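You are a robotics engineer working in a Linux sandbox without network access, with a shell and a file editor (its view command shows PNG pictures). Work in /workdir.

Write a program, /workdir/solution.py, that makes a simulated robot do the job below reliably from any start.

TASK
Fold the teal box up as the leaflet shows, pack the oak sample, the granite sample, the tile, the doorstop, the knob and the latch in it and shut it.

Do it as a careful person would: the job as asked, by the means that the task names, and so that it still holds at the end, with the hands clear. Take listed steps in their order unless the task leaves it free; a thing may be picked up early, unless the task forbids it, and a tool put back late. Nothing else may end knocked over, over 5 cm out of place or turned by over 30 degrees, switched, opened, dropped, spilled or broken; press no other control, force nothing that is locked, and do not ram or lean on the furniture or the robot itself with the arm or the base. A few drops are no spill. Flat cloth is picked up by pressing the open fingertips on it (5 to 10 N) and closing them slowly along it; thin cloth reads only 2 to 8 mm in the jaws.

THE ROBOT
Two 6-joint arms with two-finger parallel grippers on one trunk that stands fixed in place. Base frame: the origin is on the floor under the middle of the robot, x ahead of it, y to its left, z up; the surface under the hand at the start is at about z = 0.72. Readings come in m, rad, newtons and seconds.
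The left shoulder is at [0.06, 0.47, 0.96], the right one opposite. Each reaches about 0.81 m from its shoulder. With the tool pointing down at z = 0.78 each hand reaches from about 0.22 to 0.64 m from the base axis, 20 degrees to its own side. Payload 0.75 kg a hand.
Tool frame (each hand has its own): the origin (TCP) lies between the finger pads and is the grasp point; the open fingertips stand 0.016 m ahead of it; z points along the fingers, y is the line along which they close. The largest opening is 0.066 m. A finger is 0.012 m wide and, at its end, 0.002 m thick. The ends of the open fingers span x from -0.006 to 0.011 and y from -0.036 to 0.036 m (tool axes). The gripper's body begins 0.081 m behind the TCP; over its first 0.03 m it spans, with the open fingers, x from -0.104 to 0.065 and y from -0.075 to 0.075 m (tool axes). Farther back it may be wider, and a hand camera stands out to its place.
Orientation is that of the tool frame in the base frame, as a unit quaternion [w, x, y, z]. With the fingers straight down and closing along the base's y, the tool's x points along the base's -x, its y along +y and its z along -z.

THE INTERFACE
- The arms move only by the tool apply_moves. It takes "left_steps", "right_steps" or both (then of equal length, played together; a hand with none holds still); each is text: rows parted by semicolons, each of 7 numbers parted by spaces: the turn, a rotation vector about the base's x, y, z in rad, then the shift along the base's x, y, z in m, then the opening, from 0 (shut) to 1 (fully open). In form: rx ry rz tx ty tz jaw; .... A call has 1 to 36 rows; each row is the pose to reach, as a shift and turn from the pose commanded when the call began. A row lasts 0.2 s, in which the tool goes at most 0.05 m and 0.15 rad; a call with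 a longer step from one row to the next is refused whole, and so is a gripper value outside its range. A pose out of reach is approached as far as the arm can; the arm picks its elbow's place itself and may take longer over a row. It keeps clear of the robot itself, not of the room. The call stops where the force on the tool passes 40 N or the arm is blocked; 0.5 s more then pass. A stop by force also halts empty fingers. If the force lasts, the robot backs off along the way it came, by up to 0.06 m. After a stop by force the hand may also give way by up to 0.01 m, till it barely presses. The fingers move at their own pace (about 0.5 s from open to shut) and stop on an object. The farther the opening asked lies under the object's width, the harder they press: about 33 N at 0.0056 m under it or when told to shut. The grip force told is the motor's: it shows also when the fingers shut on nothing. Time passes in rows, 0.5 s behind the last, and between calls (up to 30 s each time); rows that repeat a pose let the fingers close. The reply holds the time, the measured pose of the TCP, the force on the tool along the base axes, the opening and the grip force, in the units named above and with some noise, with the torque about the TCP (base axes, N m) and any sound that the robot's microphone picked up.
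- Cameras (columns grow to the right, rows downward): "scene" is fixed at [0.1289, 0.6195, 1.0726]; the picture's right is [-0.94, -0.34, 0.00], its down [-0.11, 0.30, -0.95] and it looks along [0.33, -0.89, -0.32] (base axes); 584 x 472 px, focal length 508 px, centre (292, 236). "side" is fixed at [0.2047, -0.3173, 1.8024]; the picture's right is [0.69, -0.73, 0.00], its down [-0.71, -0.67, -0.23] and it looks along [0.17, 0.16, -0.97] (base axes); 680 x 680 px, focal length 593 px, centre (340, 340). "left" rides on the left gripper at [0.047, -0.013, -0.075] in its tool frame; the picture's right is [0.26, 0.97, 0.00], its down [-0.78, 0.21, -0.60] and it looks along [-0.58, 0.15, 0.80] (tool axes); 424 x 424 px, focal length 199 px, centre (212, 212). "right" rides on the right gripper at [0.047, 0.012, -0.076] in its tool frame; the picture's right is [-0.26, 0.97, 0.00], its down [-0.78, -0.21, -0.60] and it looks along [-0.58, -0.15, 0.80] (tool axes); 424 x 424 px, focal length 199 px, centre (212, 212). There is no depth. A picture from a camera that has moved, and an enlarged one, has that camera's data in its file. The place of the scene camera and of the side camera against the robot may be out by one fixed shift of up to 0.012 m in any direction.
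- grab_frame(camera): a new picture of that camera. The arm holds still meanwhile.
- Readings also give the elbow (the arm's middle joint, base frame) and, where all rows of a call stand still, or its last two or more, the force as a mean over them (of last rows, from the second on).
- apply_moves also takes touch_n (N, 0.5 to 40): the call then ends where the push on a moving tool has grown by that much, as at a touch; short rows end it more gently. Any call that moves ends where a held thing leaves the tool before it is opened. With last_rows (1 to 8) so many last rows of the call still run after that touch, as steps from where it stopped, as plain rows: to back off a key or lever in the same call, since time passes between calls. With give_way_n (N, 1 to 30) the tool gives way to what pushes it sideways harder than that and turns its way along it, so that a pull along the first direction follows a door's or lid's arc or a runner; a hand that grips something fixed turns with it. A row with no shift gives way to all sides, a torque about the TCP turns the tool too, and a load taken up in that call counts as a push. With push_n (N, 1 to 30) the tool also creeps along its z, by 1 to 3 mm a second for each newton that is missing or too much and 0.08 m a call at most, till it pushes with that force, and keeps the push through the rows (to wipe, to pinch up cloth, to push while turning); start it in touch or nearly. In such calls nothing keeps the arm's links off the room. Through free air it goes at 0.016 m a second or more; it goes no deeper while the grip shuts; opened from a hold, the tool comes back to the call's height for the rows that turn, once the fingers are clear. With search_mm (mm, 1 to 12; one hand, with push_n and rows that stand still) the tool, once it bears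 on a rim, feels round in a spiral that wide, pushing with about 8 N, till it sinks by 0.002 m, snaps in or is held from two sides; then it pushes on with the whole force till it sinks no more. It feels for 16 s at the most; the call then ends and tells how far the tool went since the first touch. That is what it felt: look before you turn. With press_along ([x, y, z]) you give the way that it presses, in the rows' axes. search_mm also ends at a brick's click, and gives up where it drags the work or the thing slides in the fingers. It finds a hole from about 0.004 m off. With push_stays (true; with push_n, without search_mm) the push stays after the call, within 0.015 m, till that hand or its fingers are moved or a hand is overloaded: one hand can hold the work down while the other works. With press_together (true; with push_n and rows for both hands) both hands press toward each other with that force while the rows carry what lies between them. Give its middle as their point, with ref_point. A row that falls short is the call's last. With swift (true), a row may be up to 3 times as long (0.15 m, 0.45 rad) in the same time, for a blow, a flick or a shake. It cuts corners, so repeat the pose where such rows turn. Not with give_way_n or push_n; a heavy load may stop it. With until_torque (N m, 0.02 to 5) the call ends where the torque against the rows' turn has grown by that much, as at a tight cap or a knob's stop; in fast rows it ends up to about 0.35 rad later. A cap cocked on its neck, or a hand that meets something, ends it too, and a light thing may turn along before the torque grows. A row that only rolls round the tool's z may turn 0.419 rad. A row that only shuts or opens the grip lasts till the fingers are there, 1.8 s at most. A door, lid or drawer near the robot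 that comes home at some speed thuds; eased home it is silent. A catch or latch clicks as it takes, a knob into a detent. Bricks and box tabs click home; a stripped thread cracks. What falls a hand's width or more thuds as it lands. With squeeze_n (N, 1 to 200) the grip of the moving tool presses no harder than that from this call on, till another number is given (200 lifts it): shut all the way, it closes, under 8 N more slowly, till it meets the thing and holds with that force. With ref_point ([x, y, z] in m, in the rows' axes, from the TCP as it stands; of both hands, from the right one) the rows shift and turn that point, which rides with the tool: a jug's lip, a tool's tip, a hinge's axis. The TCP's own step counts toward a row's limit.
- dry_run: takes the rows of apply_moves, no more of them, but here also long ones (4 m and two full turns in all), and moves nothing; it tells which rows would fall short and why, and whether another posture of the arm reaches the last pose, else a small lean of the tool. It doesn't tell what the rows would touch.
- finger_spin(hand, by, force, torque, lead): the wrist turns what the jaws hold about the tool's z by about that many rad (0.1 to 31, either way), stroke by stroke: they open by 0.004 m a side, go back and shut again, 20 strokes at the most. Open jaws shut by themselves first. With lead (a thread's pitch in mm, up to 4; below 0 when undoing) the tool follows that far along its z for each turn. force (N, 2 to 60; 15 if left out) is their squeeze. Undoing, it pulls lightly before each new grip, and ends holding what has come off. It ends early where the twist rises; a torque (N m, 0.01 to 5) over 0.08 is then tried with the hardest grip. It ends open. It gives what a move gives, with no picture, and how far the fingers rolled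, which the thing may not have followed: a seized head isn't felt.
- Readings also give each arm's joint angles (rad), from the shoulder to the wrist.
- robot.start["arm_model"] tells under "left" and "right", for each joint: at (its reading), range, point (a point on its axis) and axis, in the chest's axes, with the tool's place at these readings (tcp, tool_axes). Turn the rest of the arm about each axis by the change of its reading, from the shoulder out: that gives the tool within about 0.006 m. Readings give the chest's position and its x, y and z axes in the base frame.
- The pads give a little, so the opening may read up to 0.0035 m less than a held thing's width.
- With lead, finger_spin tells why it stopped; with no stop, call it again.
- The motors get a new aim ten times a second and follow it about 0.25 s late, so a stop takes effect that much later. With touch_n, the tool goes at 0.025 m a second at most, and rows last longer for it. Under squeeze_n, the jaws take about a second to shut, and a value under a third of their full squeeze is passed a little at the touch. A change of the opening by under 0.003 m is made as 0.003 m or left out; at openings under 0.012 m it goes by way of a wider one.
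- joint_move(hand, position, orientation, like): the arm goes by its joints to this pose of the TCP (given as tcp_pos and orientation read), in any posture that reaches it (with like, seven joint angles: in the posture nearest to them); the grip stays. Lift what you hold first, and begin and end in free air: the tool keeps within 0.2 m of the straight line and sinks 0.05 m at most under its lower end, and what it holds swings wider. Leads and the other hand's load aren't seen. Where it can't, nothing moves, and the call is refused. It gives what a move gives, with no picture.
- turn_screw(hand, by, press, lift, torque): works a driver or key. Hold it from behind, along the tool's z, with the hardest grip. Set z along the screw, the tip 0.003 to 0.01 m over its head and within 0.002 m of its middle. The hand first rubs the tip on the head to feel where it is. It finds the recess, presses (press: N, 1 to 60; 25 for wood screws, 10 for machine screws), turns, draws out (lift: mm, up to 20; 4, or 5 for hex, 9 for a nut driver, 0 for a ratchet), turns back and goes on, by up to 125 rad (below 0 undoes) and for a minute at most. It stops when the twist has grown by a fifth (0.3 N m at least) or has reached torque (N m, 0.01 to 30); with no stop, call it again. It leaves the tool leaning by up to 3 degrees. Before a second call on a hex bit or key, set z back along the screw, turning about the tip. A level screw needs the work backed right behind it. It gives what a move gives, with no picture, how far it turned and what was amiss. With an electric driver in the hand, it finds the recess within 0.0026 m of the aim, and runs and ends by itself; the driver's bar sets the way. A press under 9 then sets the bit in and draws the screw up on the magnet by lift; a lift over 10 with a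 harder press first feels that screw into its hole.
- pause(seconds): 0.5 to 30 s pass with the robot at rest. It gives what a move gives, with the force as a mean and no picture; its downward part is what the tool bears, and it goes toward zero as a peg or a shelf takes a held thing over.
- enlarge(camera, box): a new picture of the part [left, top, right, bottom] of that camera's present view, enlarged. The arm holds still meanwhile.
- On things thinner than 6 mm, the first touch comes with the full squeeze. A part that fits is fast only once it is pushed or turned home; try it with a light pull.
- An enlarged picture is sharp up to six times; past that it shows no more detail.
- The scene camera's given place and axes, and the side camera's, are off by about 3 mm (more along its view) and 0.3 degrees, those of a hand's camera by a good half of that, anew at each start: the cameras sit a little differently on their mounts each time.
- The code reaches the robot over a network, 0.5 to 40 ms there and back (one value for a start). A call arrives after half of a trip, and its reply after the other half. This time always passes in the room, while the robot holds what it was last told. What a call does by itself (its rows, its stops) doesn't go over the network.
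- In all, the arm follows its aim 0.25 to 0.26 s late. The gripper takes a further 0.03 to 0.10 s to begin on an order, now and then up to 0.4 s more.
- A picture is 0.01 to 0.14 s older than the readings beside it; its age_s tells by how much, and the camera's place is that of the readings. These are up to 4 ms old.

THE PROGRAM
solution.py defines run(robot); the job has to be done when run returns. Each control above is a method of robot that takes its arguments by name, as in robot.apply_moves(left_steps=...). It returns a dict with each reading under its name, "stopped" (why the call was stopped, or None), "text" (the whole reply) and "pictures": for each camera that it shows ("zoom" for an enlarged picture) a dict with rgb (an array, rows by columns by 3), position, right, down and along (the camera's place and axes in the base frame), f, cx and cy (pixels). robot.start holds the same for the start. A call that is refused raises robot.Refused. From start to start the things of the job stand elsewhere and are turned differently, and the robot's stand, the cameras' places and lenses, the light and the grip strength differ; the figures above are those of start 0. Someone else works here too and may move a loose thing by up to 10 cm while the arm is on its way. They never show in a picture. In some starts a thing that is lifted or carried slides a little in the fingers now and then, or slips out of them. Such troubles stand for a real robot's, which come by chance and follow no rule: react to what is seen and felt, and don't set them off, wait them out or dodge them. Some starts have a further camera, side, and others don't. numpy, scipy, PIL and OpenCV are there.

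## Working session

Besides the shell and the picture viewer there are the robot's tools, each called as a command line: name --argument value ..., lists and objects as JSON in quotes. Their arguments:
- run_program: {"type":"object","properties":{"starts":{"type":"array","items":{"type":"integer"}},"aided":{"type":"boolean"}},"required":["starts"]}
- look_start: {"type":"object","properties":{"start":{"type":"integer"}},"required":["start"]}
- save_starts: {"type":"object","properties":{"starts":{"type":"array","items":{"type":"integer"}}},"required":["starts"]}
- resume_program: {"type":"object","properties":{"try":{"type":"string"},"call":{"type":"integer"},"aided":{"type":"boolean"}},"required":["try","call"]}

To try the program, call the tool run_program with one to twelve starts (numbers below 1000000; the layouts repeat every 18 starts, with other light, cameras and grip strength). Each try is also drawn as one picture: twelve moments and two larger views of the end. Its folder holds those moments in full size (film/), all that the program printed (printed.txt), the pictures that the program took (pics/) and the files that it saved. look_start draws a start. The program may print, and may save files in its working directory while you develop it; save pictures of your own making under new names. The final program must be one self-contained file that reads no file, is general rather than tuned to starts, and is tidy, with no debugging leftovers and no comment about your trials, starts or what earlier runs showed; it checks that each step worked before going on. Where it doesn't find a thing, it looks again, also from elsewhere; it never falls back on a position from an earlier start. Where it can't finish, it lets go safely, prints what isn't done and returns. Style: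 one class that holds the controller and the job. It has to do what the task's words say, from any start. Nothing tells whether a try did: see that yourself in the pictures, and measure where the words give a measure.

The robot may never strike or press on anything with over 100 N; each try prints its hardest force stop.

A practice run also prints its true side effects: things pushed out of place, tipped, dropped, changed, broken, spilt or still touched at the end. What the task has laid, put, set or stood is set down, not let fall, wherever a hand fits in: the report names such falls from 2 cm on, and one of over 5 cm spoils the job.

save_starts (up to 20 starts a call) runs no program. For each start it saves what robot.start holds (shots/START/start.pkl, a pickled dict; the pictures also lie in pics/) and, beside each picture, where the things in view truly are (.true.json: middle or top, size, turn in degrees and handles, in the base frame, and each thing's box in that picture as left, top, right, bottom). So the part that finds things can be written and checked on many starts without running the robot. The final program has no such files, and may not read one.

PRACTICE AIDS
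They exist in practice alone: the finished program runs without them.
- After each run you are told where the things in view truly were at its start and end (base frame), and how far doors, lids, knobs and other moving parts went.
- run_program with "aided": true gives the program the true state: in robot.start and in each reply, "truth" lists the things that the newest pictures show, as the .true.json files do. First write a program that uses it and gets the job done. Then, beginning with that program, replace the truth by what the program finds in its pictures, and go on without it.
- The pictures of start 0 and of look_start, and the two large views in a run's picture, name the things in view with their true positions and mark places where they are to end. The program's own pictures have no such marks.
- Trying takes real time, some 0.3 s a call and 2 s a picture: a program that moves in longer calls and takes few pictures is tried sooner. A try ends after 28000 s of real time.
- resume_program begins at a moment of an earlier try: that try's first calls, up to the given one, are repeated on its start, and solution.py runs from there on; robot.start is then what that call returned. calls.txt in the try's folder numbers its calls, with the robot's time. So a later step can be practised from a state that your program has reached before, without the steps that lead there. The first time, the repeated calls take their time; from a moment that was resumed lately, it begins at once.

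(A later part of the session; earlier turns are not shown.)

```bash
cd /workdir/dev; cat g.py c.py
```

```text
import itertools
from types import SimpleNamespace

import cv2
import numpy as np
from scipy.spatial.transform import Rotation

# Lengths are in mm and angles in degrees; joint angles alone are in radians.
HANDS = ('left', 'right')
TABLE = 720.0
OPEN = 65.9


def vec(*values):
    return np.array(values, float)


def shift(x=0.0, y=0.0, z=0.0):
    frame = np.eye(4)
    frame[:3, 3] = x, y, z
    return frame


def spin(rotvec):
    frame = np.eye(4)
    frame[:3, :3] = Rotation.from_rotvec(rotvec).as_matrix()
    return frame


def turn(axis, degrees):
    """Turn about 'x', 'y' or 'z'; an array of angles gives an array of frames."""
    angle = np.radians(degrees)
    i, j = {'x': (1, 2), 'y': (2, 0), 'z': (0, 1)}[axis]
    frame = np.zeros(np.shape(angle) + (4, 4)) + np.eye(4)
    frame[..., i, i] = frame[..., j, j] = np.cos(angle)
    frame[..., j, i] = np.sin(angle)
    frame[..., i, j] = -np.sin(angle)
    return frame


def inverse(frame):
    return np.linalg.inv(frame)


def apply(frame, points):
    return points @ np.swapaxes(frame[..., :3, :3], -1, -2) + (frame[..., None, :3, 3] if np.ndim(points) > 1 else frame[..., :3, 3])


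def turn_between(a, b):
    return Rotation.from_matrix(b[:3, :3] @ a[:3, :3].T).as_rotvec()


def gap(a, b):
    """Distance and angle between two frames."""
    return np.linalg.norm(b[:3, 3] - a[:3, 3]), np.degrees(np.linalg.norm(turn_between(a, b)))


def blend(a, b, share):
    frame = spin(share * turn_between(a, b)) @ a
    frame[:3, 3] = a[:3, 3] + share * (b[:3, 3] - a[:3, 3])
    return frame


def sweep(first, last, step=10.0):
    return np.linspace(first, last, int(np.ceil(abs(last - first) / step)) + 1)


def on_table(pose):
    """Frame of a place (x, y, yaw) on the table, or of an array of them."""
    pose = np.asarray(pose, float)
    frame = turn('z', pose[..., 2])
    frame[..., :2, 3] = pose[..., :2]
    frame[..., 2, 3] = TABLE
    return frame


# ---------------------------------------------------------------- the arms
# A hand's frame has the tool's axes and lies midway between the fingertips.
SHOULDER = {'left': vec(60, 470, 960), 'right': vec(60, -470, 960)}
JOINT_SIGN = {'left': vec(-1, 1, 1, -1, 1, -1), 'right': np.ones(6)}
JOINT_AXES = 'zyyzyz'
LINKS = ((0, 0, 0), (59.5, 0, 300), (0, 0, 300), (0, 0, 0), (0, 0, 0), (0, 0, 199.8))
JOINT_LOW = vec(-3.05, -1.81, 0.30, -3.05, -1.83, -3.05)
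JOINT_HIGH = vec(3.05, 1.22, 3.10, 3.05, 2.19, 3.05)
JOINT_STIFFNESS = vec(150, 300, 230, 25, 170, 15) * 1000  # N mm per rad
TIPS = shift(2, 0, 15)
DOWN = turn('y', 180)
ROLLS = (np.eye(4), turn('z', 180))
HAND_HULL = np.array(
    [(x, y, -65) for x in (-28, 28) for y in (-45, 45)]
    + [(x, y, z) for x in (-66, 63) for y in (-75, 75) for z in (-96, -126)]
    + [(-110, y, z) for y in (-30, 30) for z in (-100, -160)]
    + [(x, y, z) for x in (-35, 35) for y in (-35, 35) for z in (-155, -185, -215)], float)
PLATE_FRONT, PLATE_TOP = 180.0, 833.0


def hand_gap(frames, width, points):
    """For each hand frame, how far the nearest of these points stays from the hand."""
    x, y, z = np.moveaxis(apply(inverse(frames), points), -1, 0)
    y, back = np.abs(y), -z
    finger = np.maximum.reduce([np.abs(x) - 7 - 0.31 * back, y - width / 2 - 2 - 0.36 * back,
                                width / 2 + 0.07 * back - y, z, back - 96])
    rail = np.maximum.reduce([np.abs(x) - 65, y - 75, 96 - back, back - 128])
    wrist = np.maximum.reduce([np.abs(x + 25) - 85, y - 35, 96 - back, back - 240])
    return np.minimum(finger, np.minimum(rail, wrist)).min(-1)


def chain(hand, q):
    """Frames of the six joints and, last, of the hand."""
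    frame, frames = shift(*SHOULDER[hand]), []
    for axis, angle, link in zip(JOINT_AXES, np.degrees(q), LINKS):
        frame = frame @ turn(axis, angle)
        frames.append(frame)
        frame = frame @ shift(*link)
    return np.array(frames + [frame @ TIPS])


def forward(hand, q):
    return chain(hand, q)[-1]


def backward(hand, frames):
    """Joint angles for hand frames, in both postures of the wrist (first axis)."""
    wrist = (frames @ inverse(shift(*LINKS[5]) @ TIPS))[..., :3, 3] - SHOULDER[hand]
    out, up = np.hypot(wrist[..., 0], wrist[..., 1]), wrist[..., 2]
    upper, lower, crook = np.hypot(59.5, 300), 300.0, np.arctan2(59.5, 300)
    bend = np.arccos(np.clip((out ** 2 + up ** 2 - upper ** 2 - lower ** 2) / (2 * upper * lower), -1, 1))
    q1 = np.arctan2(wrist[..., 1], wrist[..., 0])
    q2 = np.arctan2(out, up) - np.arctan2(lower * np.sin(bend), upper + lower * np.cos(bend)) - crook
    q3 = bend + crook
    m = turn('y', -np.degrees(q2 + q3)) @ turn('z', -np.degrees(q1)) @ frames
    q4, q6 = np.arctan2(m[..., 1, 2], m[..., 0, 2]), np.arctan2(m[..., 2, 1], -m[..., 2, 0])
    q5 = np.arccos(np.clip(m[..., 2, 2], -1, 1))
    return np.stack([np.stack([q1, q2, q3, q4, q5, q6], -1),
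                     np.stack([q1, q2, q3, q4 - np.copysign(np.pi, q4), -q5, q6 - np.copysign(np.pi, q6)], -1)])


def nearest(postures, like):
    postures = like + (postures - like + np.pi) % (2 * np.pi) - np.pi
    far = np.abs(postures - like).sum(-1, keepdims=True)
    return np.where(far[0] <= far[1], postures[0], postures[1])


def joint_path(hand, frames):
    """Joint angles along paths of frames (..., n, 4, 4), begun with the forearm rolled least."""
    postures = backward(hand, frames)
    first = postures[:, ..., 0, :]
    path = [np.where(np.abs(first[0][..., 3:4]) < 1.9, first[0], first[1])]
    for i in range(1, frames.shape[-3]):
        path.append(nearest(postures[:, ..., i, :], path[-1]))
    return np.stack(path, -2)


# ---------------------------------------------------------------- the box
# Its frame lies on the table under the middle of the floor; y points to the front wall.
CARD = 3.0


def make_panels():
    """Each panel's parent, its hinge (x outward, z up) and its outline, all in the flat blank."""
    def whole(half):
        return half + [(-x, y) for x, y in half[::-1]]

    def hinge(x, y, heading):
        return shift(x, y, CARD / 2) @ turn('z', heading)

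    panels = {
        'floor': (None, np.eye(4), whole([(96.5, -101.5), (96.5, 101.5)])),
        'front': ('floor', hinge(0, 101.5, 90), whole([(96.5, 101.5), (98, 107), (98, 150.5)])),
        'rim': ('front', hinge(0, 150.5, 90), whole([(93.8, 150.5), (93.8, 157.3)])),
        'inner': ('rim', hinge(0, 157.3, 90),
                  whole([(93.8, 157.3), (91, 203.5), (71, 203.5), (69, 206.3), (38, 206.3), (36, 203.5)])),
        'back': ('floor', hinge(0, -101.5, -90), whole([(96.3, -151), (96.3, -101.5)])),
        'lid': ('back', hinge(0, -151, -90), whole([(92.5, -344), (92.5, -151)])),
        'tuck': ('lid', hinge(0, -343, -90), whole([(75.5, -385), (86, -343)]))}
    for mark, k in (('+', 1), ('-', -1)):
        def half(outline):
            return [(k * x, y) for x, y in outline[::k]]
        panels['side' + mark] = ('floor', hinge(k * 96.5, 0, 90 - 90 * k),
                                 half([(96.5, -99), (145.5, -99), (145.5, 99), (96.5, 99)]))
        panels['front ear' + mark] = ('side' + mark, hinge(k * 122, 98.2, 90),
                                      half([(100, 98.2), (143.7, 98.2), (143.7, 136.5), (134.5, 157), (100, 157)]))
        panels['back ear' + mark] = ('side' + mark, hinge(k * 122, -98.2, -90),
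                                     half([(100, -155), (134.3, -155), (143.5, -135.5), (143.5, -98.2), (100, -98.2)]))
        panels['wing' + mark] = ('lid', hinge(k * 91, -255, 90 - 90 * k),
                                 half([(91, -337.5), (133, -321.5), (133, -202), (122, -181), (114, -170.5),
                                       (107, -164), (100, -160), (91, -157.5)]))
    return {name: SimpleNamespace(parent=parent, hinge=frame, unhinge=inverse(frame), outline=np.array(outline, float))
            for name, (parent, frame, outline) in panels.items()}


PANELS = make_panels()


def folded(bends):
    """For each panel, the frame that takes its flat outline to where these bends put it."""
    frames = {}
    for name, panel in PANELS.items():
        own = panel.hinge @ turn('y', -bends.get(name, 0.0)) @ panel.unhinge
        frames[name] = frames[panel.parent] @ own if panel.parent else own
    return frames


def crease(name, bends):
    """Frame of a panel's hinge, fixed to its parent."""
    return folded(bends)[PANELS[name].parent] @ PANELS[name].hinge


def facing(hinge, angle, out, along=0.0, off=0.0):
    """Hand that points at a hinge from `angle`, its tips `out` from it and `off` to the outer side."""
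    return hinge @ turn('y', -angle) @ shift(out, along, -off) @ turn('y', -90) @ turn('z', 90)


def along_outline(outline, step, height):
    edges = [np.linspace(a, b, int(np.linalg.norm(b - a) / step) + 1, endpoint=False)
             for a, b in zip(outline, np.roll(outline, -1, 0))]
    return np.insert(np.concatenate(edges), 2, height, axis=1)


def rim_points(bends, step=20.0):
    """Points all round every panel, in the box's frame."""
    return np.concatenate([apply(frame, along_outline(PANELS[name].outline, step, CARD / 2))
                           for name, frame in folded(bends).items()])


# ---------------------------------------------------------------- the things to pack
def oblong(length, width, middle=0.0):
    return np.array([(middle + x * length / 2, y * width / 2) for x, y in ((-1, -1), (1, -1), (1, 1), (-1, 1))])


def disc(diameter):
    angles = np.radians(np.arange(0, 360, 20))
    return diameter / 2 * np.c_[np.cos(angles), np.sin(angles)]


def kind(shape, outline, width, height):
    return SimpleNamespace(shape=shape, outline=outline, width=width, height=height,
                           radius=np.linalg.norm(outline, axis=1).max())


KINDS = {'oak sample': kind('block', oblong(60, 42), 42, 18), 'granite sample': kind('block', oblong(60, 42), 42, 18),
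         'tile': kind('block', oblong(60, 42), 42, 18), 'doorstop': kind('doorstop', disc(44), 44, 22),
         'knob': kind('knob', disc(32), 32, 22), 'latch': kind('latch', oblong(69, 44), 20, 20)}
SLOTS = (('block', -48, 50), ('block', -48, -54), ('block', 48, 50), ('knob', 50, -8), ('doorstop', 48, -58),
         ('latch', 0, -2))



class Stuck(Exception):
    """A step that cannot be done."""


class BoxPacker:
    # ------------------------------------------------------------ driving the arms
    def __init__(self, robot):
        self.robot = robot
        self.arms = {hand: SimpleNamespace(errors=np.zeros(12), offset=np.zeros(6), way=np.zeros(6), trim=np.zeros((2, 6)),
                                           push=np.zeros(3), roll=ROLLS[0], jaw=OPEN) for hand in HANDS}
        self.place = vec(0, 0, 0)
        self.bends = dict.fromkeys(PANELS, 0.0)
        self.things = {}
        self.packed = {}
        self.read(robot.start)

    @property
    def box(self):
        return on_table(self.place)

    def read(self, reply):
        self.reply = reply
        for hand, arm in self.arms.items():
            if hand + '_tcp_pos' in reply:
                arm.q = np.delete(reply[hand + '_joint angles'], 2) * JOINT_SIGN[hand]
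                arm.width = reply[hand + '_width'] * 1000
                arm.force = np.array(reply[hand + '_force'])
        return reply

    def hand(self, hand):
        """Where a hand is, in the base frame."""
        return forward(hand, self.arms[hand].q + self.arms[hand].offset)

    def aim(self, hand):
        return forward(hand, self.arms[hand].want + self.arms[hand].offset)

    def reset(self, hand, frame, like=None):
        """Go by the joints to a frame as the motors read it, so that the command is known again."""
        arm, tcp = self.arms[hand], frame @ inverse(TIPS)
        before = arm.q
        like = nearest(backward(hand, frame), before) if like is None else like
        self.read(self.robot.joint_move(
            hand=hand, position=list(tcp[:3, 3] / 1000), like=list(np.insert(like * JOINT_SIGN[hand], 2, 0)),
            orientation=list(np.roll(Rotation.from_matrix(tcp[:3, :3]).as_quat(), 1))))
        arm.command, arm.want, arm.way, arm.push = tcp, arm.q, np.sign(arm.q - before), np.zeros(3)
        arm.lost = False

    def lead(self, hand, q):
        """How far the command has to lead the joints, against their friction and the wanted push."""
        arm, frames = self.arms[hand], chain(hand, q)
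        axes = np.array([frame[:3, 'xyz'.index(axis)] for frame, axis in zip(frames, JOINT_AXES)])
        points, tips, along = frames[:6, :3, 3], frames[6, :3, 3], frames[6, :3, 2]
        weight = 1.2 * points[2] + 0.9 * (tips - 215 * along) + 1.1 * (tips - 125 * along) - 3.2 * points[1]
        load = -np.cross(axes[1], weight)[2] / 1040
        rising = vec(2.2, -4.5 * load, 1, 3.5, 3, 3) / 1000 + arm.trim[0]
        falling = vec(-2.2, -29.5 * load, -13, -2.5, -5, -4) / 1000 + arm.trim[1]
        return (rising * (1 + arm.way) + falling * (1 - arm.way)) / 2 \
            + np.cross(axes, tips - points) @ arm.push / JOINT_STIFFNESS

    def command(self, hand, q):
        arm = self.arms[hand]
        arm.way = np.clip(arm.way + (q - arm.want) / 0.0007, -1, 1)
        arm.want = q
        return forward(hand, q + self.lead(hand, q)) @ inverse(TIPS)

    def send(self, hand, commands, **options):
        """Play commanded TCP frames; tells whether they ran to their end."""
        arm, rows = self.arms[hand], []
        last = arm.command
        for command in commands:
            distance, angle = gap(last, command)
            count = int(max(distance / 48, angle / 8.2)) + 1
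            rows += [blend(last, command, (i + 1) / count) for i in range(count)]
            last = command
        for i in range(0, len(rows), 36):
            text = '; '.join(' '.join('%.5f' % value for value in (
                *turn_between(arm.command, row), *(row - arm.command)[:3, 3] / 1000, arm.jaw / OPEN))
                for row in rows[i:i + 36])
            reply = self.read(self.robot.apply_moves(**{hand + '_steps': text}, **options))
            arm.command = rows[i:i + 36][-1]
            if reply['stopped'] or 'out of reach' in reply['text']:
                self.note('STOP ' + str(reply['stopped'])[:100])
                arm.command, arm.want = forward(hand, arm.q) @ inverse(TIPS), arm.q
                arm.push, arm.lost = np.zeros(3), True
                return False
        return True

    def move(self, hand, path, step=30.0, twist=6.0, push=None, settle=False, frame=None):
        """Take a hand through frames given in the box's frame; `push` is the force to end with."""
        arm = self.arms[hand]
        last, goals = self.aim(hand), []
        for goal in (self.box if frame is None else frame) @ np.reshape(path, (-1, 4, 4)) @ arm.roll:
            distance, angle = gap(last, goal)
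            count = int(max(distance / step, angle / twist)) + 1
            goals += [blend(last, goal, (i + 1) / count) for i in range(count)]
            last = goal
        pushes = [arm.push] * len(goals)
        if push is not None:
            push = self.box[:3, :3] @ (vec(0, 0, -push) if np.isscalar(push) else vec(*push))
            goals += goals[-1:] * (3 - len(goals))
            pushes = np.linspace(arm.push, push, len(goals) + 1)[1:]
        commands = []
        for goal, arm.push in zip(goals, pushes):
            commands.append(self.command(hand, nearest(backward(hand, goal), arm.want + arm.offset) - arm.offset))
        done = self.send(hand, commands)
        if done and settle:
            self.settle(hand)
        return done

    def settle(self, hand):
        """Work off what is left between a free hand and its aim."""
        arm = self.arms[hand]
        for _ in range(2):
            distance, angle = gap(self.hand(hand), self.aim(hand))
            if distance < 1.2 and angle < 0.8:
                return
            error = arm.want - arm.q
            large = np.abs(error) > vec(1, 0.8, 1, 2.5, 2, 4) / 1000
            gain = np.where(error * arm.way > 0, 0.9, 0.5)
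            arm.trim[(arm.way < 0) * 1, np.arange(6)] += np.clip(error, -0.008, 0.008) * large * gain
            arm.way = np.where(large, np.sign(error), arm.way)
            self.send(hand, [self.command(hand, arm.want)])

    def jaws(self, hand, width, squeeze=200):
        arm = self.arms[hand]
        arm.jaw = min(width, OPEN)
        self.send(hand, [arm.command], squeeze_n=squeeze)
        return arm.width

    def wait(self, seconds):
        self.read(self.robot.pause(seconds=seconds))

    def rise(self, hand, height):
        """Straight up, till no part of the hand is lower than this over the table."""
        aim = self.aim(hand)
        lack = TABLE + height - min(aim[2, 3], apply(aim, HAND_HULL)[:, 2].min())
        while lack > 1 and self.room(hand, shift(z=lack) @ aim[None]) < 0:
            lack -= 10
        if lack > 1:
            self.move(hand, shift(z=lack) @ aim @ self.arms[hand].roll, step=45, push=0, frame=np.eye(4))

    def travel(self, hand, frame, posture):
        """By the joints to a frame high in the air."""
        arm = self.arms[hand]
        goal = nearest(backward(hand, frame), posture) - arm.offset
        if not arm.lost:
            count = int(np.abs(goal - arm.want).max() / 0.13) + 1
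            self.send(hand, [self.command(hand, q) for q in np.linspace(arm.want, goal, count + 1)[1:]])
        if arm.lost or np.abs(arm.q - goal).max() > 0.6:
            self.reset(hand, forward(hand, goal), goal)

    def approach(self, hand, path, width, frame=None, rolls=ROLLS, settle=True):
        """Bring a hand from above to the first frame of a path, rolled the way that suits the whole path."""
        arm = self.arms[hand]
        frame = self.box if frame is None else frame
        path = frame @ np.array(path)
        rooms = [self.room(hand, path @ roll) for roll in rolls]
        rolling = [abs(joint_path(hand, path @ roll)[0, 5] - arm.q[5]) for roll in rolls]
        best = int(np.argmax(np.minimum(rooms, 20) - rolling))
        self.note('room %s %s' % (hand, np.round(rooms)))
        height = rim_points(self.bends)[:, 2].max() + 45
        self.rise(hand, height)
        arm.roll, arm.jaw = rolls[best], min(width, OPEN)
        first = path[0] @ arm.roll
        lack = TABLE + height - min(first[2, 3], apply(first, HAND_HULL)[:, 2].min())
        while lack > 1 and self.room(hand, shift(z=lack) @ first[None]) < 0:
            lack -= 10
        self.travel(hand, shift(z=max(lack, 0)) @ first, joint_path(hand, path @ arm.roll)[0])
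        if settle or lack > 0:
            self.move(hand, path[0], settle=settle, frame=np.eye(4))

    def park(self, hand):
        side = 1 if hand == 'left' else -1
        self.approach(hand, [shift(300, side * 420, 1020) @ DOWN], OPEN, frame=np.eye(4))

    # ------------------------------------------------------------ finding room
    def clearance(self, points):
        """Distance of points from the leaflet, which leans back from its foot."""
        ahead, aside, height = np.moveaxis(apply(inverse(self.leaflet), points), -1, 0)
        return np.maximum(0.8 * (0.73 * height - ahead), np.maximum(np.abs(aside) - 215, height - 270))

    def room(self, hand, paths):
        """Least margin of paths (..., n, 4, 4) to the joints' limits, the robot's plate and the leaflet."""
        q = joint_path(hand, paths)
        joints = (np.minimum(q - JOINT_LOW, JOINT_HIGH - q) * vec(100, 250, 100, 100, 100, 100)).min((-1, -2))
        swing = np.abs(np.diff(q[..., 3], prepend=q[..., :1, 3])).max(-1)
        points = apply(paths, HAND_HULL)
        plate = np.maximum(points[..., 0] - PLATE_FRONT, points[..., 2] - PLATE_TOP)
        around = np.minimum.reduce([plate + 10, self.clearance(points), points[..., 2] - TABLE + 5])
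        return np.minimum.reduce([joints, 50 * (1.2 - swing), around.min((-1, -2))])

    def box_room(self, places, support=()):
        """Least margin of the box at these places to what is around it."""
        frames = on_table(places)
        points = apply(frames, rim_points(self.bends))
        room = np.minimum(self.clearance(points), np.where(points[..., 2] > TABLE + 30, points[..., 0] - PLATE_FRONT, 99))
        for name, place in self.things.items():
            beside = np.linalg.norm(points[..., :2] - place[:2], axis=-1) - KINDS[name].radius
            room = np.minimum(room, np.maximum(beside, points[..., 2] - TABLE - 25))
        corners = np.concatenate([PANELS[name].outline for name in ('floor', *support)])
        corners = apply(frames, np.c_[corners, np.zeros(len(corners))])
        return np.minimum(room.min(-1), corners[..., 0].min(-1) - self.table_edge + 10)

    def room_for(self, places, needs, support):
        room = self.box_room(places, support)
        for hand, path in needs:
            good = room > -15
            paths = on_table(places[good])[:, None] @ np.array(path)
            room[good] = np.minimum(room[good], np.max([self.room(hand, paths @ roll) for roll in ROLLS], 0))
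        return room

    def best_place(self, needs, support=()):
        """Where the box should stand for these (hand, path) needs; its own place if that will do."""
        places = np.array([self.place, *itertools.product(range(280, 561, 10), range(-460, 41, 20), range(-48, 41, 8))])
        room = self.room_for(places, needs, support)
        way = np.linalg.norm((places - self.place) * (1, 1, 3), axis=1)
        best = 0 if room[0] > 12 else np.argmax(np.minimum(room, 28) - way / 60 - 3 * (way > 0))
        self.note('place %s room %.0f (here %.0f)' % (np.round(places[best]), room[best], room[0]))
        return places[best]

    def route(self, place):
        return np.linspace(self.place, place, int(np.abs((place - self.place) * (1, 1, 3)).max() / 25) + 2)

    def drag(self, grip, place):
        """Slide the box to a place by a grip that the right hand has on it."""
        if np.any(place != self.place):
            self.move('right', on_table(self.route(place)) @ shift(z=1) @ grip, step=20, twist=4, frame=np.eye(4))
            self.place = place
            self.move('right', grip)

    def make_room(self, needs, support=()):
        """Carry the box, by one of its side walls, to where the hands can do what comes next."""
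        place = self.best_place(needs, support)
        if np.all(place == self.place):
            return
        route = on_table(self.route(place))
        grips = [facing(crease(side, self.bends), self.bends[side], 24, along)
                 for side in ('side+', 'side-') if self.bends[side] > 60 for along in (0, -45, 45)]
        grip = max(grips, key=lambda g: min(25, max(self.room('right', route @ g @ roll) for roll in ROLLS)))
        above = grip @ shift(z=-50)
        self.approach('right', [above, *inverse(self.box) @ route @ grip], 26)
        self.move('right', grip)
        self.jaws('right', 0)
        self.drag(grip, place)
        self.jaws('right', 20)
        self.move('right', above)
        self.look()
```

```bash
cd /workdir/dev; cat j.py p.py dv.py
```

```text
    # ------------------------------------------------------------ folding
    @staticmethod
    def ear_pinch(ear, angle, width, height=0.0):
        """The inner fingertip stands just behind an ear's hinge, the outer one beyond the ear's end."""
        inward = -5 * np.sign(PANELS[ear].hinge[0, 1] * PANELS[ear].hinge[0, 3])
        return facing(PANELS[ear].hinge @ shift(-3.2, inward, CARD / 2 + height), angle, 0, off=width / 2)

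    def ear_pinch_path(self, ear):
        return [self.ear_pinch(ear, 87.6, 63, 45)] + [self.ear_pinch(ear, angle, 60) for angle in sweep(88, 138)]

    def tip_ear(self, ear):
        """Tip a flat ear up by its end edge, so that it can be taken hold of."""
        arm = self.arms['right']
        self.approach('right', self.ear_pinch_path(ear), OPEN)
        for level in (87.0, 85.5, 88.0, 84.0):
            self.move('right', self.ear_pinch(ear, level, 64, 5), settle=True)
            self.move('right', self.ear_pinch(ear, level, 64), push=8)
            self.jaws('right', 0, squeeze=7)
            self.note('pinched')
            if arm.width > 52:
                self.move('right', self.ear_pinch(ear, 93, arm.width), twist=0.5, push=16)
                self.note('caught')
            for angle in (102, 120, 138):
                if arm.width > 45:
                    self.move('right', self.ear_pinch(ear, angle, arm.width), twist=2.4)
            self.note('tipped')
            if arm.width > 45:
                break
            self.move('right', shift(z=10) @ self.aim('right') @ arm.roll, push=0, frame=np.eye(4))
            self.jaws('right', OPEN)
        else:
            raise Stuck('the %s does not come up' % ear)
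        width = arm.width
        self.jaws('right', OPEN)
        self.move('right', self.ear_pinch(ear, 110, (width + OPEN) / 2))
        self.move('right', self.ear_pinch(ear, 110, OPEN, 45), push=0)
        self.look()

    @staticmethod
    def ear_edges(ear, angle, height=0.0):
        """The fingers lie against the long edges of a tipped ear, whose side wall stands at `angle`."""
        hinge = PANELS[PANELS[ear].parent].hinge
        along = 126 * np.sign(hinge[1, 1] * PANELS[ear].hinge[1, 3])
        return facing(hinge @ turn('y', -angle) @ shift(25.4, along, 4.5 + height), 90, 0)

    def wall_path(self, name, rest, top, length):
        hinge = crease(name, self.bends)
        return [facing(hinge, 65, length + 25, off=22)] + [facing(hinge, angle, 24) for angle in sweep(65, top)]

    def raise_side(self, ear):
        """Hold a tipped ear by its edges, take the blank to where there is room, and turn the side wall up a little."""
        side = PANELS[ear].parent
        lift = [self.ear_edges(ear, angle) for angle in sweep(0, 55)]
        place = self.best_place([('right', lift), ('right', self.wall_path(side, 24, 140, 49))])
        route = inverse(self.box) @ on_table(self.route(place))
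        self.approach('right', [self.ear_edges(ear, 0, 45), *route @ lift[0], *route[-1] @ lift], 62)
        self.move('right', lift[0], step=15, settle=True)
        self.jaws('right', 0, squeeze=25)
        self.note('edge grip')
        self.drag(lift[0], place)
        self.move('right', lift)
        self.note('lifted')
        self.move('right', [self.ear_edges(ear, angle) for angle in sweep(45, 25)])
        self.jaws('right', 56)
        self.move('right', self.ear_edges(ear, 25, 60))
        self.look()

    def take_flap(self, hinge, rest, angle, length, out, path):
        """Shut the jaws on a flap's faces; the hand may point more steeply than the flap lies. Gives the grip's radius."""
        slant = np.radians(angle - rest)
        outer, inner = length * np.sin(slant) + CARD / 2, out * np.tan(slant) - CARD / 2
        off = (outer + inner) / 2 - 1
        self.approach('right', [facing(hinge, angle, length + 20, off=off), *path], max(outer - inner + 9, 20))
        self.move('right', facing(hinge, angle, out, off=off), step=15, settle=True)
        self.jaws('right', 0)
        self.note('flap grip')
        radius = out / np.cos(slant) + 3 * np.sin(slant)
        self.move('right', facing(hinge, angle, radius), step=6)
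        return radius

    def overbend(self, name, length, top=140, hold=20):
        """Bend a flap far past upright and hold it there, so that it springs back to about upright."""
        hinge, rest = crease(name, self.bends), self.bends[name]
        first = max(65, rest)
        radius = self.take_flap(hinge, rest, first, length, 18 if rest < 45 else 24,
                                [facing(hinge, angle, 24) for angle in sweep(first, top)])
        self.move('right', [facing(hinge, angle, radius) for angle in sweep(first, top)])
        self.note('over')
        self.wait(hold)
        self.move('right', [facing(hinge, angle, radius) for angle in sweep(top, 82)])
        self.jaws('right', 22)
        self.move('right', facing(hinge, 82, length + 25))
        self.look()

    def ear_grip(self, ear, angle, out=42.0, depth=14.0):
        """The hand comes down along the hinge of an upright ear and has it between the fingers."""
        hinge = crease(ear, self.bends)
        up = np.sign(hinge[2, 1])
        return hinge @ turn('y', -angle) @ shift(out, up * (21.7 - depth), 0) @ turn('x', 90 * up)

    def ear_path(self, ear):
        rest = self.bends[ear]
        return [self.ear_grip(ear, rest, depth=-30)] + [self.ear_grip(ear, angle) for angle in sweep(rest, 158)]

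    @staticmethod
    def holding_down(mark):
        """The left hand's shut fingers on the front flap, away from the side wall with this mark."""
        tips = shift(-55 if mark == '+' else 55, 183, CARD) @ turn('x', -35) @ DOWN @ turn('z', 90)
        return [shift(z=40) @ tips, tips]

    def hold_down(self, path, newtons=14):
        """Lower the left hand till it bears on what is under it."""
        arm = self.arms['left']
        self.approach('left', path, 0)
        self.move('left', shift(z=14) @ path[-1], step=10)
        free = arm.force[2]
        for height in range(10, -30, -2):
            self.move('left', shift(z=height) @ path[-1])
            if arm.force[2] - free > newtons:
                break
        self.note('held at %d' % height, 'left')

    def turn_ear(self, ear):
        self.approach('right', self.ear_path(ear), 22)
        self.look()
        path = self.ear_path(ear)
        self.move('right', path[:2], step=15, settle=True)
        self.jaws('right', 0)
        self.move('right', path[2:], twist=8)
        self.note('ear over')
        self.wait(15)
        self.move('right', [self.ear_grip(ear, angle) for angle in sweep(158, 90)], twist=8)
        self.jaws('right', 16)
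        self.move('right', self.ear_grip(ear, 90, depth=-30))

    def turn_ears(self, mark):
        ears = [ear for ear in ('front ear' + mark, 'back ear' + mark) if self.bends[ear] < 75]
        hold = self.holding_down(mark)
        self.make_room([('left', hold)] + [('right', self.ear_path(ear)) for ear in ears])
        self.hold_down(hold)
        for ear in ears:
            self.turn_ear(ear)
        self.move('left', hold[0])
        self.look()

    def tilt_path(self, wall, ear):
        hinge, grip = PANELS[wall].hinge, self.ear_grip(ear, self.bends[ear], 32, 28)
        return [grip @ shift(z=-55)] + [hinge @ turn('y', angle) @ inverse(hinge) @ grip for angle in sweep(0, 50)]

    def tilt_tray(self, wall):
        """Tip the tray over a flat wall's hinge: the table bends the wall, which then stands off it."""
        path = self.tilt_path(wall, wall + ' ear-')
        self.make_room([('right', path)], (wall,))
        self.approach('right', path, 20)
        self.move('right', path[1], step=15, settle=True)
        self.jaws('right', 0)
        self.move('right', path[2:], push=10)
        self.note('tilted')
        self.wait(10)
        self.move('right', path[:0:-1], push=0)
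        self.jaws('right', 16)
        self.move('right', path[0])
        self.look()

    def raise_front(self):
        """Take the whole front flap deep between the fingers and bring the front wall upright."""
        hinge = PANELS['front'].hinge
        path = [facing(hinge, angle, 42) for angle in sweep(45, 110)]
        self.make_room([('right', [facing(hinge, 45, 120, off=24)] + path)], ('front',))
        radius = self.take_flap(hinge, self.bends['front'], 45, 94, 40, path)
        self.move('right', [facing(hinge, angle, radius) for angle in sweep(45, 110)])
        self.note('front up')
        self.wait(15)
        self.move('right', [facing(hinge, angle, radius) for angle in sweep(110, 58)])
        self.jaws('right', 30)
        self.move('right', facing(hinge, 58, 125))
        self.look()

    @staticmethod
    def inner_grip(front, curl, out=24.0):
        return facing(crease('inner', {'front': front, 'rim': curl / 2}), curl / 2, out)

    def curl_inner(self):
        """Bend the two creases of the wall's top, while the front wall is kept low."""
        front, curl = self.bends['front'], self.bends['rim'] + self.bends['inner']
        low = front - 4
        path = [self.inner_grip(front, curl, 75)] + [self.inner_grip(low, c) for c in sweep(curl, 141 - low)]
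        self.make_room([('right', path)])
        self.approach('right', path, 22)
        self.move('right', path[1], step=15, settle=True)
        self.jaws('right', 0)
        self.move('right', path[2:], push=15)
        self.note('curled')
        self.wait(15)
        self.move('right', [self.inner_grip(front, c) for c in sweep(141 - front, 50)], push=0)
        self.jaws('right', 24)
        self.move('right', self.inner_grip(front, 50, 75))
        self.look()

    @staticmethod
    def rolling(front, curl, angle, width, slide=0.0):
        """The inner fingertip lies on the inner wall, or the back of that finger on the wall's edge."""
        wall = crease('inner', {'front': front, 'rim': curl / 2}) @ turn('y', -curl / 2)
        slant = max(angle + 20 - front - curl, 0)
        contact = wall @ shift(46, 0, -CARD / 2) @ turn('y', -slant) @ shift(-13, 0, 0)
        return facing(shift(0, contact[1, 3] - slide, contact[2, 3]) @ turn('z', 90), angle, 0, off=width / 2 + 2)

    def roll_in(self):
        front, curl = self.bends['front'], self.bends['rim'] + self.bends['inner']
        path = [shift(0, 10, 25) @ self.rolling(front, curl, 120, OPEN)]
        path += [self.rolling(*key) for key in (
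            (front, curl, 120, OPEN), (front + 2, 70, 120, OPEN, 6), (front + 4, 90, 120, OPEN, 10),
            (58, 110, 110, OPEN, 10), (65, 125, 95, OPEN, 10), (75, 135, 90, OPEN, 10))]
        self.make_room([('right', path)])
        self.approach('right', path, OPEN)
        for frame in path[1:]:
            self.move('right', frame, step=8, push=8)
            self.note('roll')
        self.snap(); self.snap('right')
        for width, height in ((40, 26), (28, 20), (18, 16), (0, 15)):
            self.arms['right'].jaw = width
            self.move('right', facing(shift(0, 93 - max(width, 9) / 2, height) @ turn('z', 90), 90, 0), step=4)
            self.note('pinch')
        self.snap()
        self.jaws('right', 30)
        self.note('let go')
        self.move('right', shift(z=70) @ facing(shift(0, 88, 15) @ turn('z', 90), 90, 0), push=0)
        self.look()

    # ------------------------------------------------------------ packing
    def obstacles(self, but=None):
        """Points along the edges of the box and round the tops of the things."""
        points = [apply(self.box, rim_points(self.bends, 6))]
        for name, place in self.things.items():
            if name != but:
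                points.append(apply(on_table(place), along_outline(KINDS[name].outline, 6, KINDS[name].height)))
        return np.concatenate(points)

    @staticmethod
    def thing_grip(place, lean, height=0.0):
        """The fingers lie against a thing's long sides; the hand leans along it."""
        return on_table(place) @ shift(z=11.5 + height) @ turn('y', lean) @ DOWN @ shift(z=6)

    def usable(self, hand, grip, width, points):
        """Margin of a grip that is come to from above, for either roll of the hand."""
        paths = np.array([[shift(z=60) @ grip @ roll, grip @ roll] for roll in ROLLS])
        rooms = self.room(hand, paths)
        if rooms.max() < 0:
            return rooms
        return np.minimum(rooms, 2 * hand_gap(paths[:, 1], width, points) + 6)

    def plan_packing(self, name):
        """The best hand, grip and free slot for a thing."""
        shape, place, points = KINDS[name].shape, self.things[name], self.obstacles(name)
        yaws = range(0, 360, 20) if shape in ('knob', 'doorstop') else (place[2], place[2] + 180)
        best, plan = -np.inf, None
        for hand in HANDS:
            sets = []
            for slot, yaw, lean in itertools.product(SLOTS, (90, -90), (0, 10, 20, 30)):
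                if slot[0] == shape and slot not in self.packed.values():
                    goal = vec(*apply(self.box, vec(*slot[1:], 0))[:2], self.place[2] + yaw)
                    grip = self.thing_grip(goal, lean, CARD)
                    sets.append((self.usable(hand, grip, KINDS[name].width + 6, points), lean, slot, grip))
            for yaw, lean in itertools.product(yaws, (0, 10, 20, 30, 40)):
                grip = self.thing_grip(vec(*place[:2], yaw), lean)
                rooms = self.usable(hand, grip, KINDS[name].width + 20, points)
                for set_rooms, set_lean, slot, set_grip in sets:
                    room = np.minimum(rooms, set_rooms)
                    score = min(room.max(), 16) - lean / 8 - abs(lean - set_lean) / 2
                    if room.max() > 4 and abs(lean - set_lean) <= 20 and score > best:
                        roll = ROLLS[room.argmax()]
                        best, plan = score, SimpleNamespace(hand=hand, take=grip @ roll, put=set_grip @ roll, slot=slot)
        return plan

    def pack_thing(self, name, plan):
        hand, base, width = plan.hand, np.eye(4), KINDS[name].width
        self.approach(hand, [shift(z=45) @ plan.take, plan.take], width + 22, base, rolls=ROLLS[:1])
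        self.move(hand, plan.take, step=15, settle=True, frame=base)
        self.jaws(hand, 0, squeeze=25)
        self.note('took ' + name, hand)
        self.move(hand, shift(z=75) @ plan.take, frame=base)
        self.travel(hand, shift(z=75) @ plan.put, joint_path(hand, plan.put[None])[0])
        self.move(hand, shift(z=25) @ plan.put, step=15, settle=True, frame=base)
        self.move(hand, plan.put, step=8, push=3, frame=base)
        self.note('put ' + name, hand)
        self.jaws(hand, self.arms[hand].width + 9)
        self.move(hand, shift(z=75) @ plan.put, step=20, push=0, frame=base)
        self.packed[name] = plan.slot
        self.things[name] = vec(*apply(self.box, vec(*plan.slot[1:], 0))[:2], self.place[2] + 90)

import pickle
np.set_printoptions(precision=1, suppress=True, linewidth=200)
TN={'front wall':'front','wall top':'rim','inner wall':'inner','back wall':'back','lid':'lid','lid flap':'tuck'}
for a_,m_ in(('left','+'),('right','-')): TN.update({a_+' side':'side'+m_,a_+' front ear':'front ear'+m_,a_+' back ear':'back ear'+m_,a_+' lid wing':'wing'+m_})
DQ6={'right':vec(10.5,8.8,-12.1,-26,4.3,-4.3)/1e3,'left':vec(3.6,-11.2,11.2,-15.5,-13.9,-2.6)/1e3*JOINT_SIGN['left']}
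def short(n): return n.replace('front ','f').replace('back ','b')
class Dev(BoxPacker):
    tb=None; shown=None; verbose=1
    def read(s,r):
        super().read(r)
        if s.tb is None: s.tb={}; s.shown={}; s.tbox=None; s.tt={}
        for t in r.get('truth',[]) or []:
            if 'now' in t: s.tb[TN[t['name'][9:]]]=t['now']
            elif t['name']=='teal box': s.tbox=t
            elif t['name'] in('oak sample','granite sample','tile','doorstop','knob','latch'):
                s.tt[t['name']]=t
        for l in r.get('text','').split('\n'):
            if any(w in l for w in('sound','short','heard','click','micro','thud')): print('   !',l[:140])
        return r
    def tplace(s): t=s.tbox; return vec(t['centre'][0]*1e3,t['centre'][1]*1e3,t['yaw']%360-180)
    def note(s,text,hand='right'):
        if text[:4]=='room' and max(map(float,text.split('[')[1][:-1].split()))>8: return
        if text[:4] in('room','plac'): print(text); return
        a=s.arm=s.arms[hand]; B=inverse(s.box); e=(B@s.hand(hand)-B@s.aim(hand))[:3,3]
        ch={short(n):v for n,v in s.tb.items() if abs(v-s.shown.get(n,0))>1}; s.shown.update({n:v for n,v in s.tb.items() if short(n) in ch})
        d=B[:3,:3]@np.r_[(s.tplace()-s.place)[:2],0]
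        print(f"[{text}] w{a.width:.1f} e{np.round(e)} F{np.round(B[:3,:3]@a.force)} box{np.round([d[0],d[1],s.tbox['centre'][2]*1e3-721.5,s.tplace()[2]-s.place[2],s.tbox['tilt']])}".replace('. ',' ').replace('.]',']').replace('  ',' '),str(ch).replace("'",'').replace(': ',' '))
    def look(s,tag='look'):
        s.note(tag); s.place=s.tplace(); s.bends.update(s.tb)
    def snap(s,cam='scene',P=(0,0,30),half=200):
        if cam in('left','right'): return s.read(s.robot.grab_frame(camera=cam))
        pic=PICS[cam]; d=apply(s.box,vec(*P))/1e3-pic['position']; z=d@pic['along']
        u=pic['cx']+pic['f']*(d@pic['right'])/z; v=pic['cy']+pic['f']*(d@pic['down'])/z; k=pic['f']*half/1e3/z
        H,W=pic['shape']; kx=k*W/H; u=np.clip(u,kx,W-kx); v=np.clip(v,k,H-k)
        return s.read(s.robot.enlarge(camera=cam,box=[int(b) for b in(u-kx,v-k,u+kx,v+k)]))
    def begin(s,bends=None):
        for h in HANDS: s.arms[h].offset=DQ6[h]
        s.leaflet=on_table((670,-80,0)); s.table_edge=200
        s.things={n:vec(*p) for n,p in {'knob':(588,107,0),'doorstop':(360,123,0),'latch':(464,148,172),'oak sample':(268,173,-67),'granite sample':(565,218,-100),'tile':(437,289,39)}.items()}
        if bends: s.tb={**bends,**s.tb}
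        s.shown=dict(s.tb)
        if s.tbox is None: s.read(s.robot.grab_frame(camera='scene'))
        s.place=s.tplace(); s.bends.update(s.tb)
        for h in HANDS: s.reset(h,shift(z=15)@forward(h,s.arms[h].q)); s.arms[h].jaw=s.arms[h].width
    def must(s,n,lo):
        if s.bends[n]<lo: raise SystemExit('FAIL '+n)
    def end(s): print('END',len(open('calls.txt').readlines()) if 0 else '',{n:v for n,v in s.tb.items() if abs(v)>1})
PICS={'scene': {'position': [-0.1326, 1.4752, 1.3194], 'right': [-0.9493, -0.3143, 0.0], 'down': [-0.0934, 0.282, -0.9549], 'along': [0.3001, -0.9065, -0.2971], 'f': 648.4, 'cx': 292.0, 'cy': 236.0, 'shape': [472, 584]}, 'side': {'position': [0.2578, -0.0938, 1.8417], 'right': [0.2755, -0.9613, 0.0], 'down': [-0.9447, -0.2707, -0.185], 'along': [0.1778, 0.051, -0.9827], 'f': 586.9, 'cx': 340.0, 'cy': 340.0, 'shape': [680, 680]}}
```

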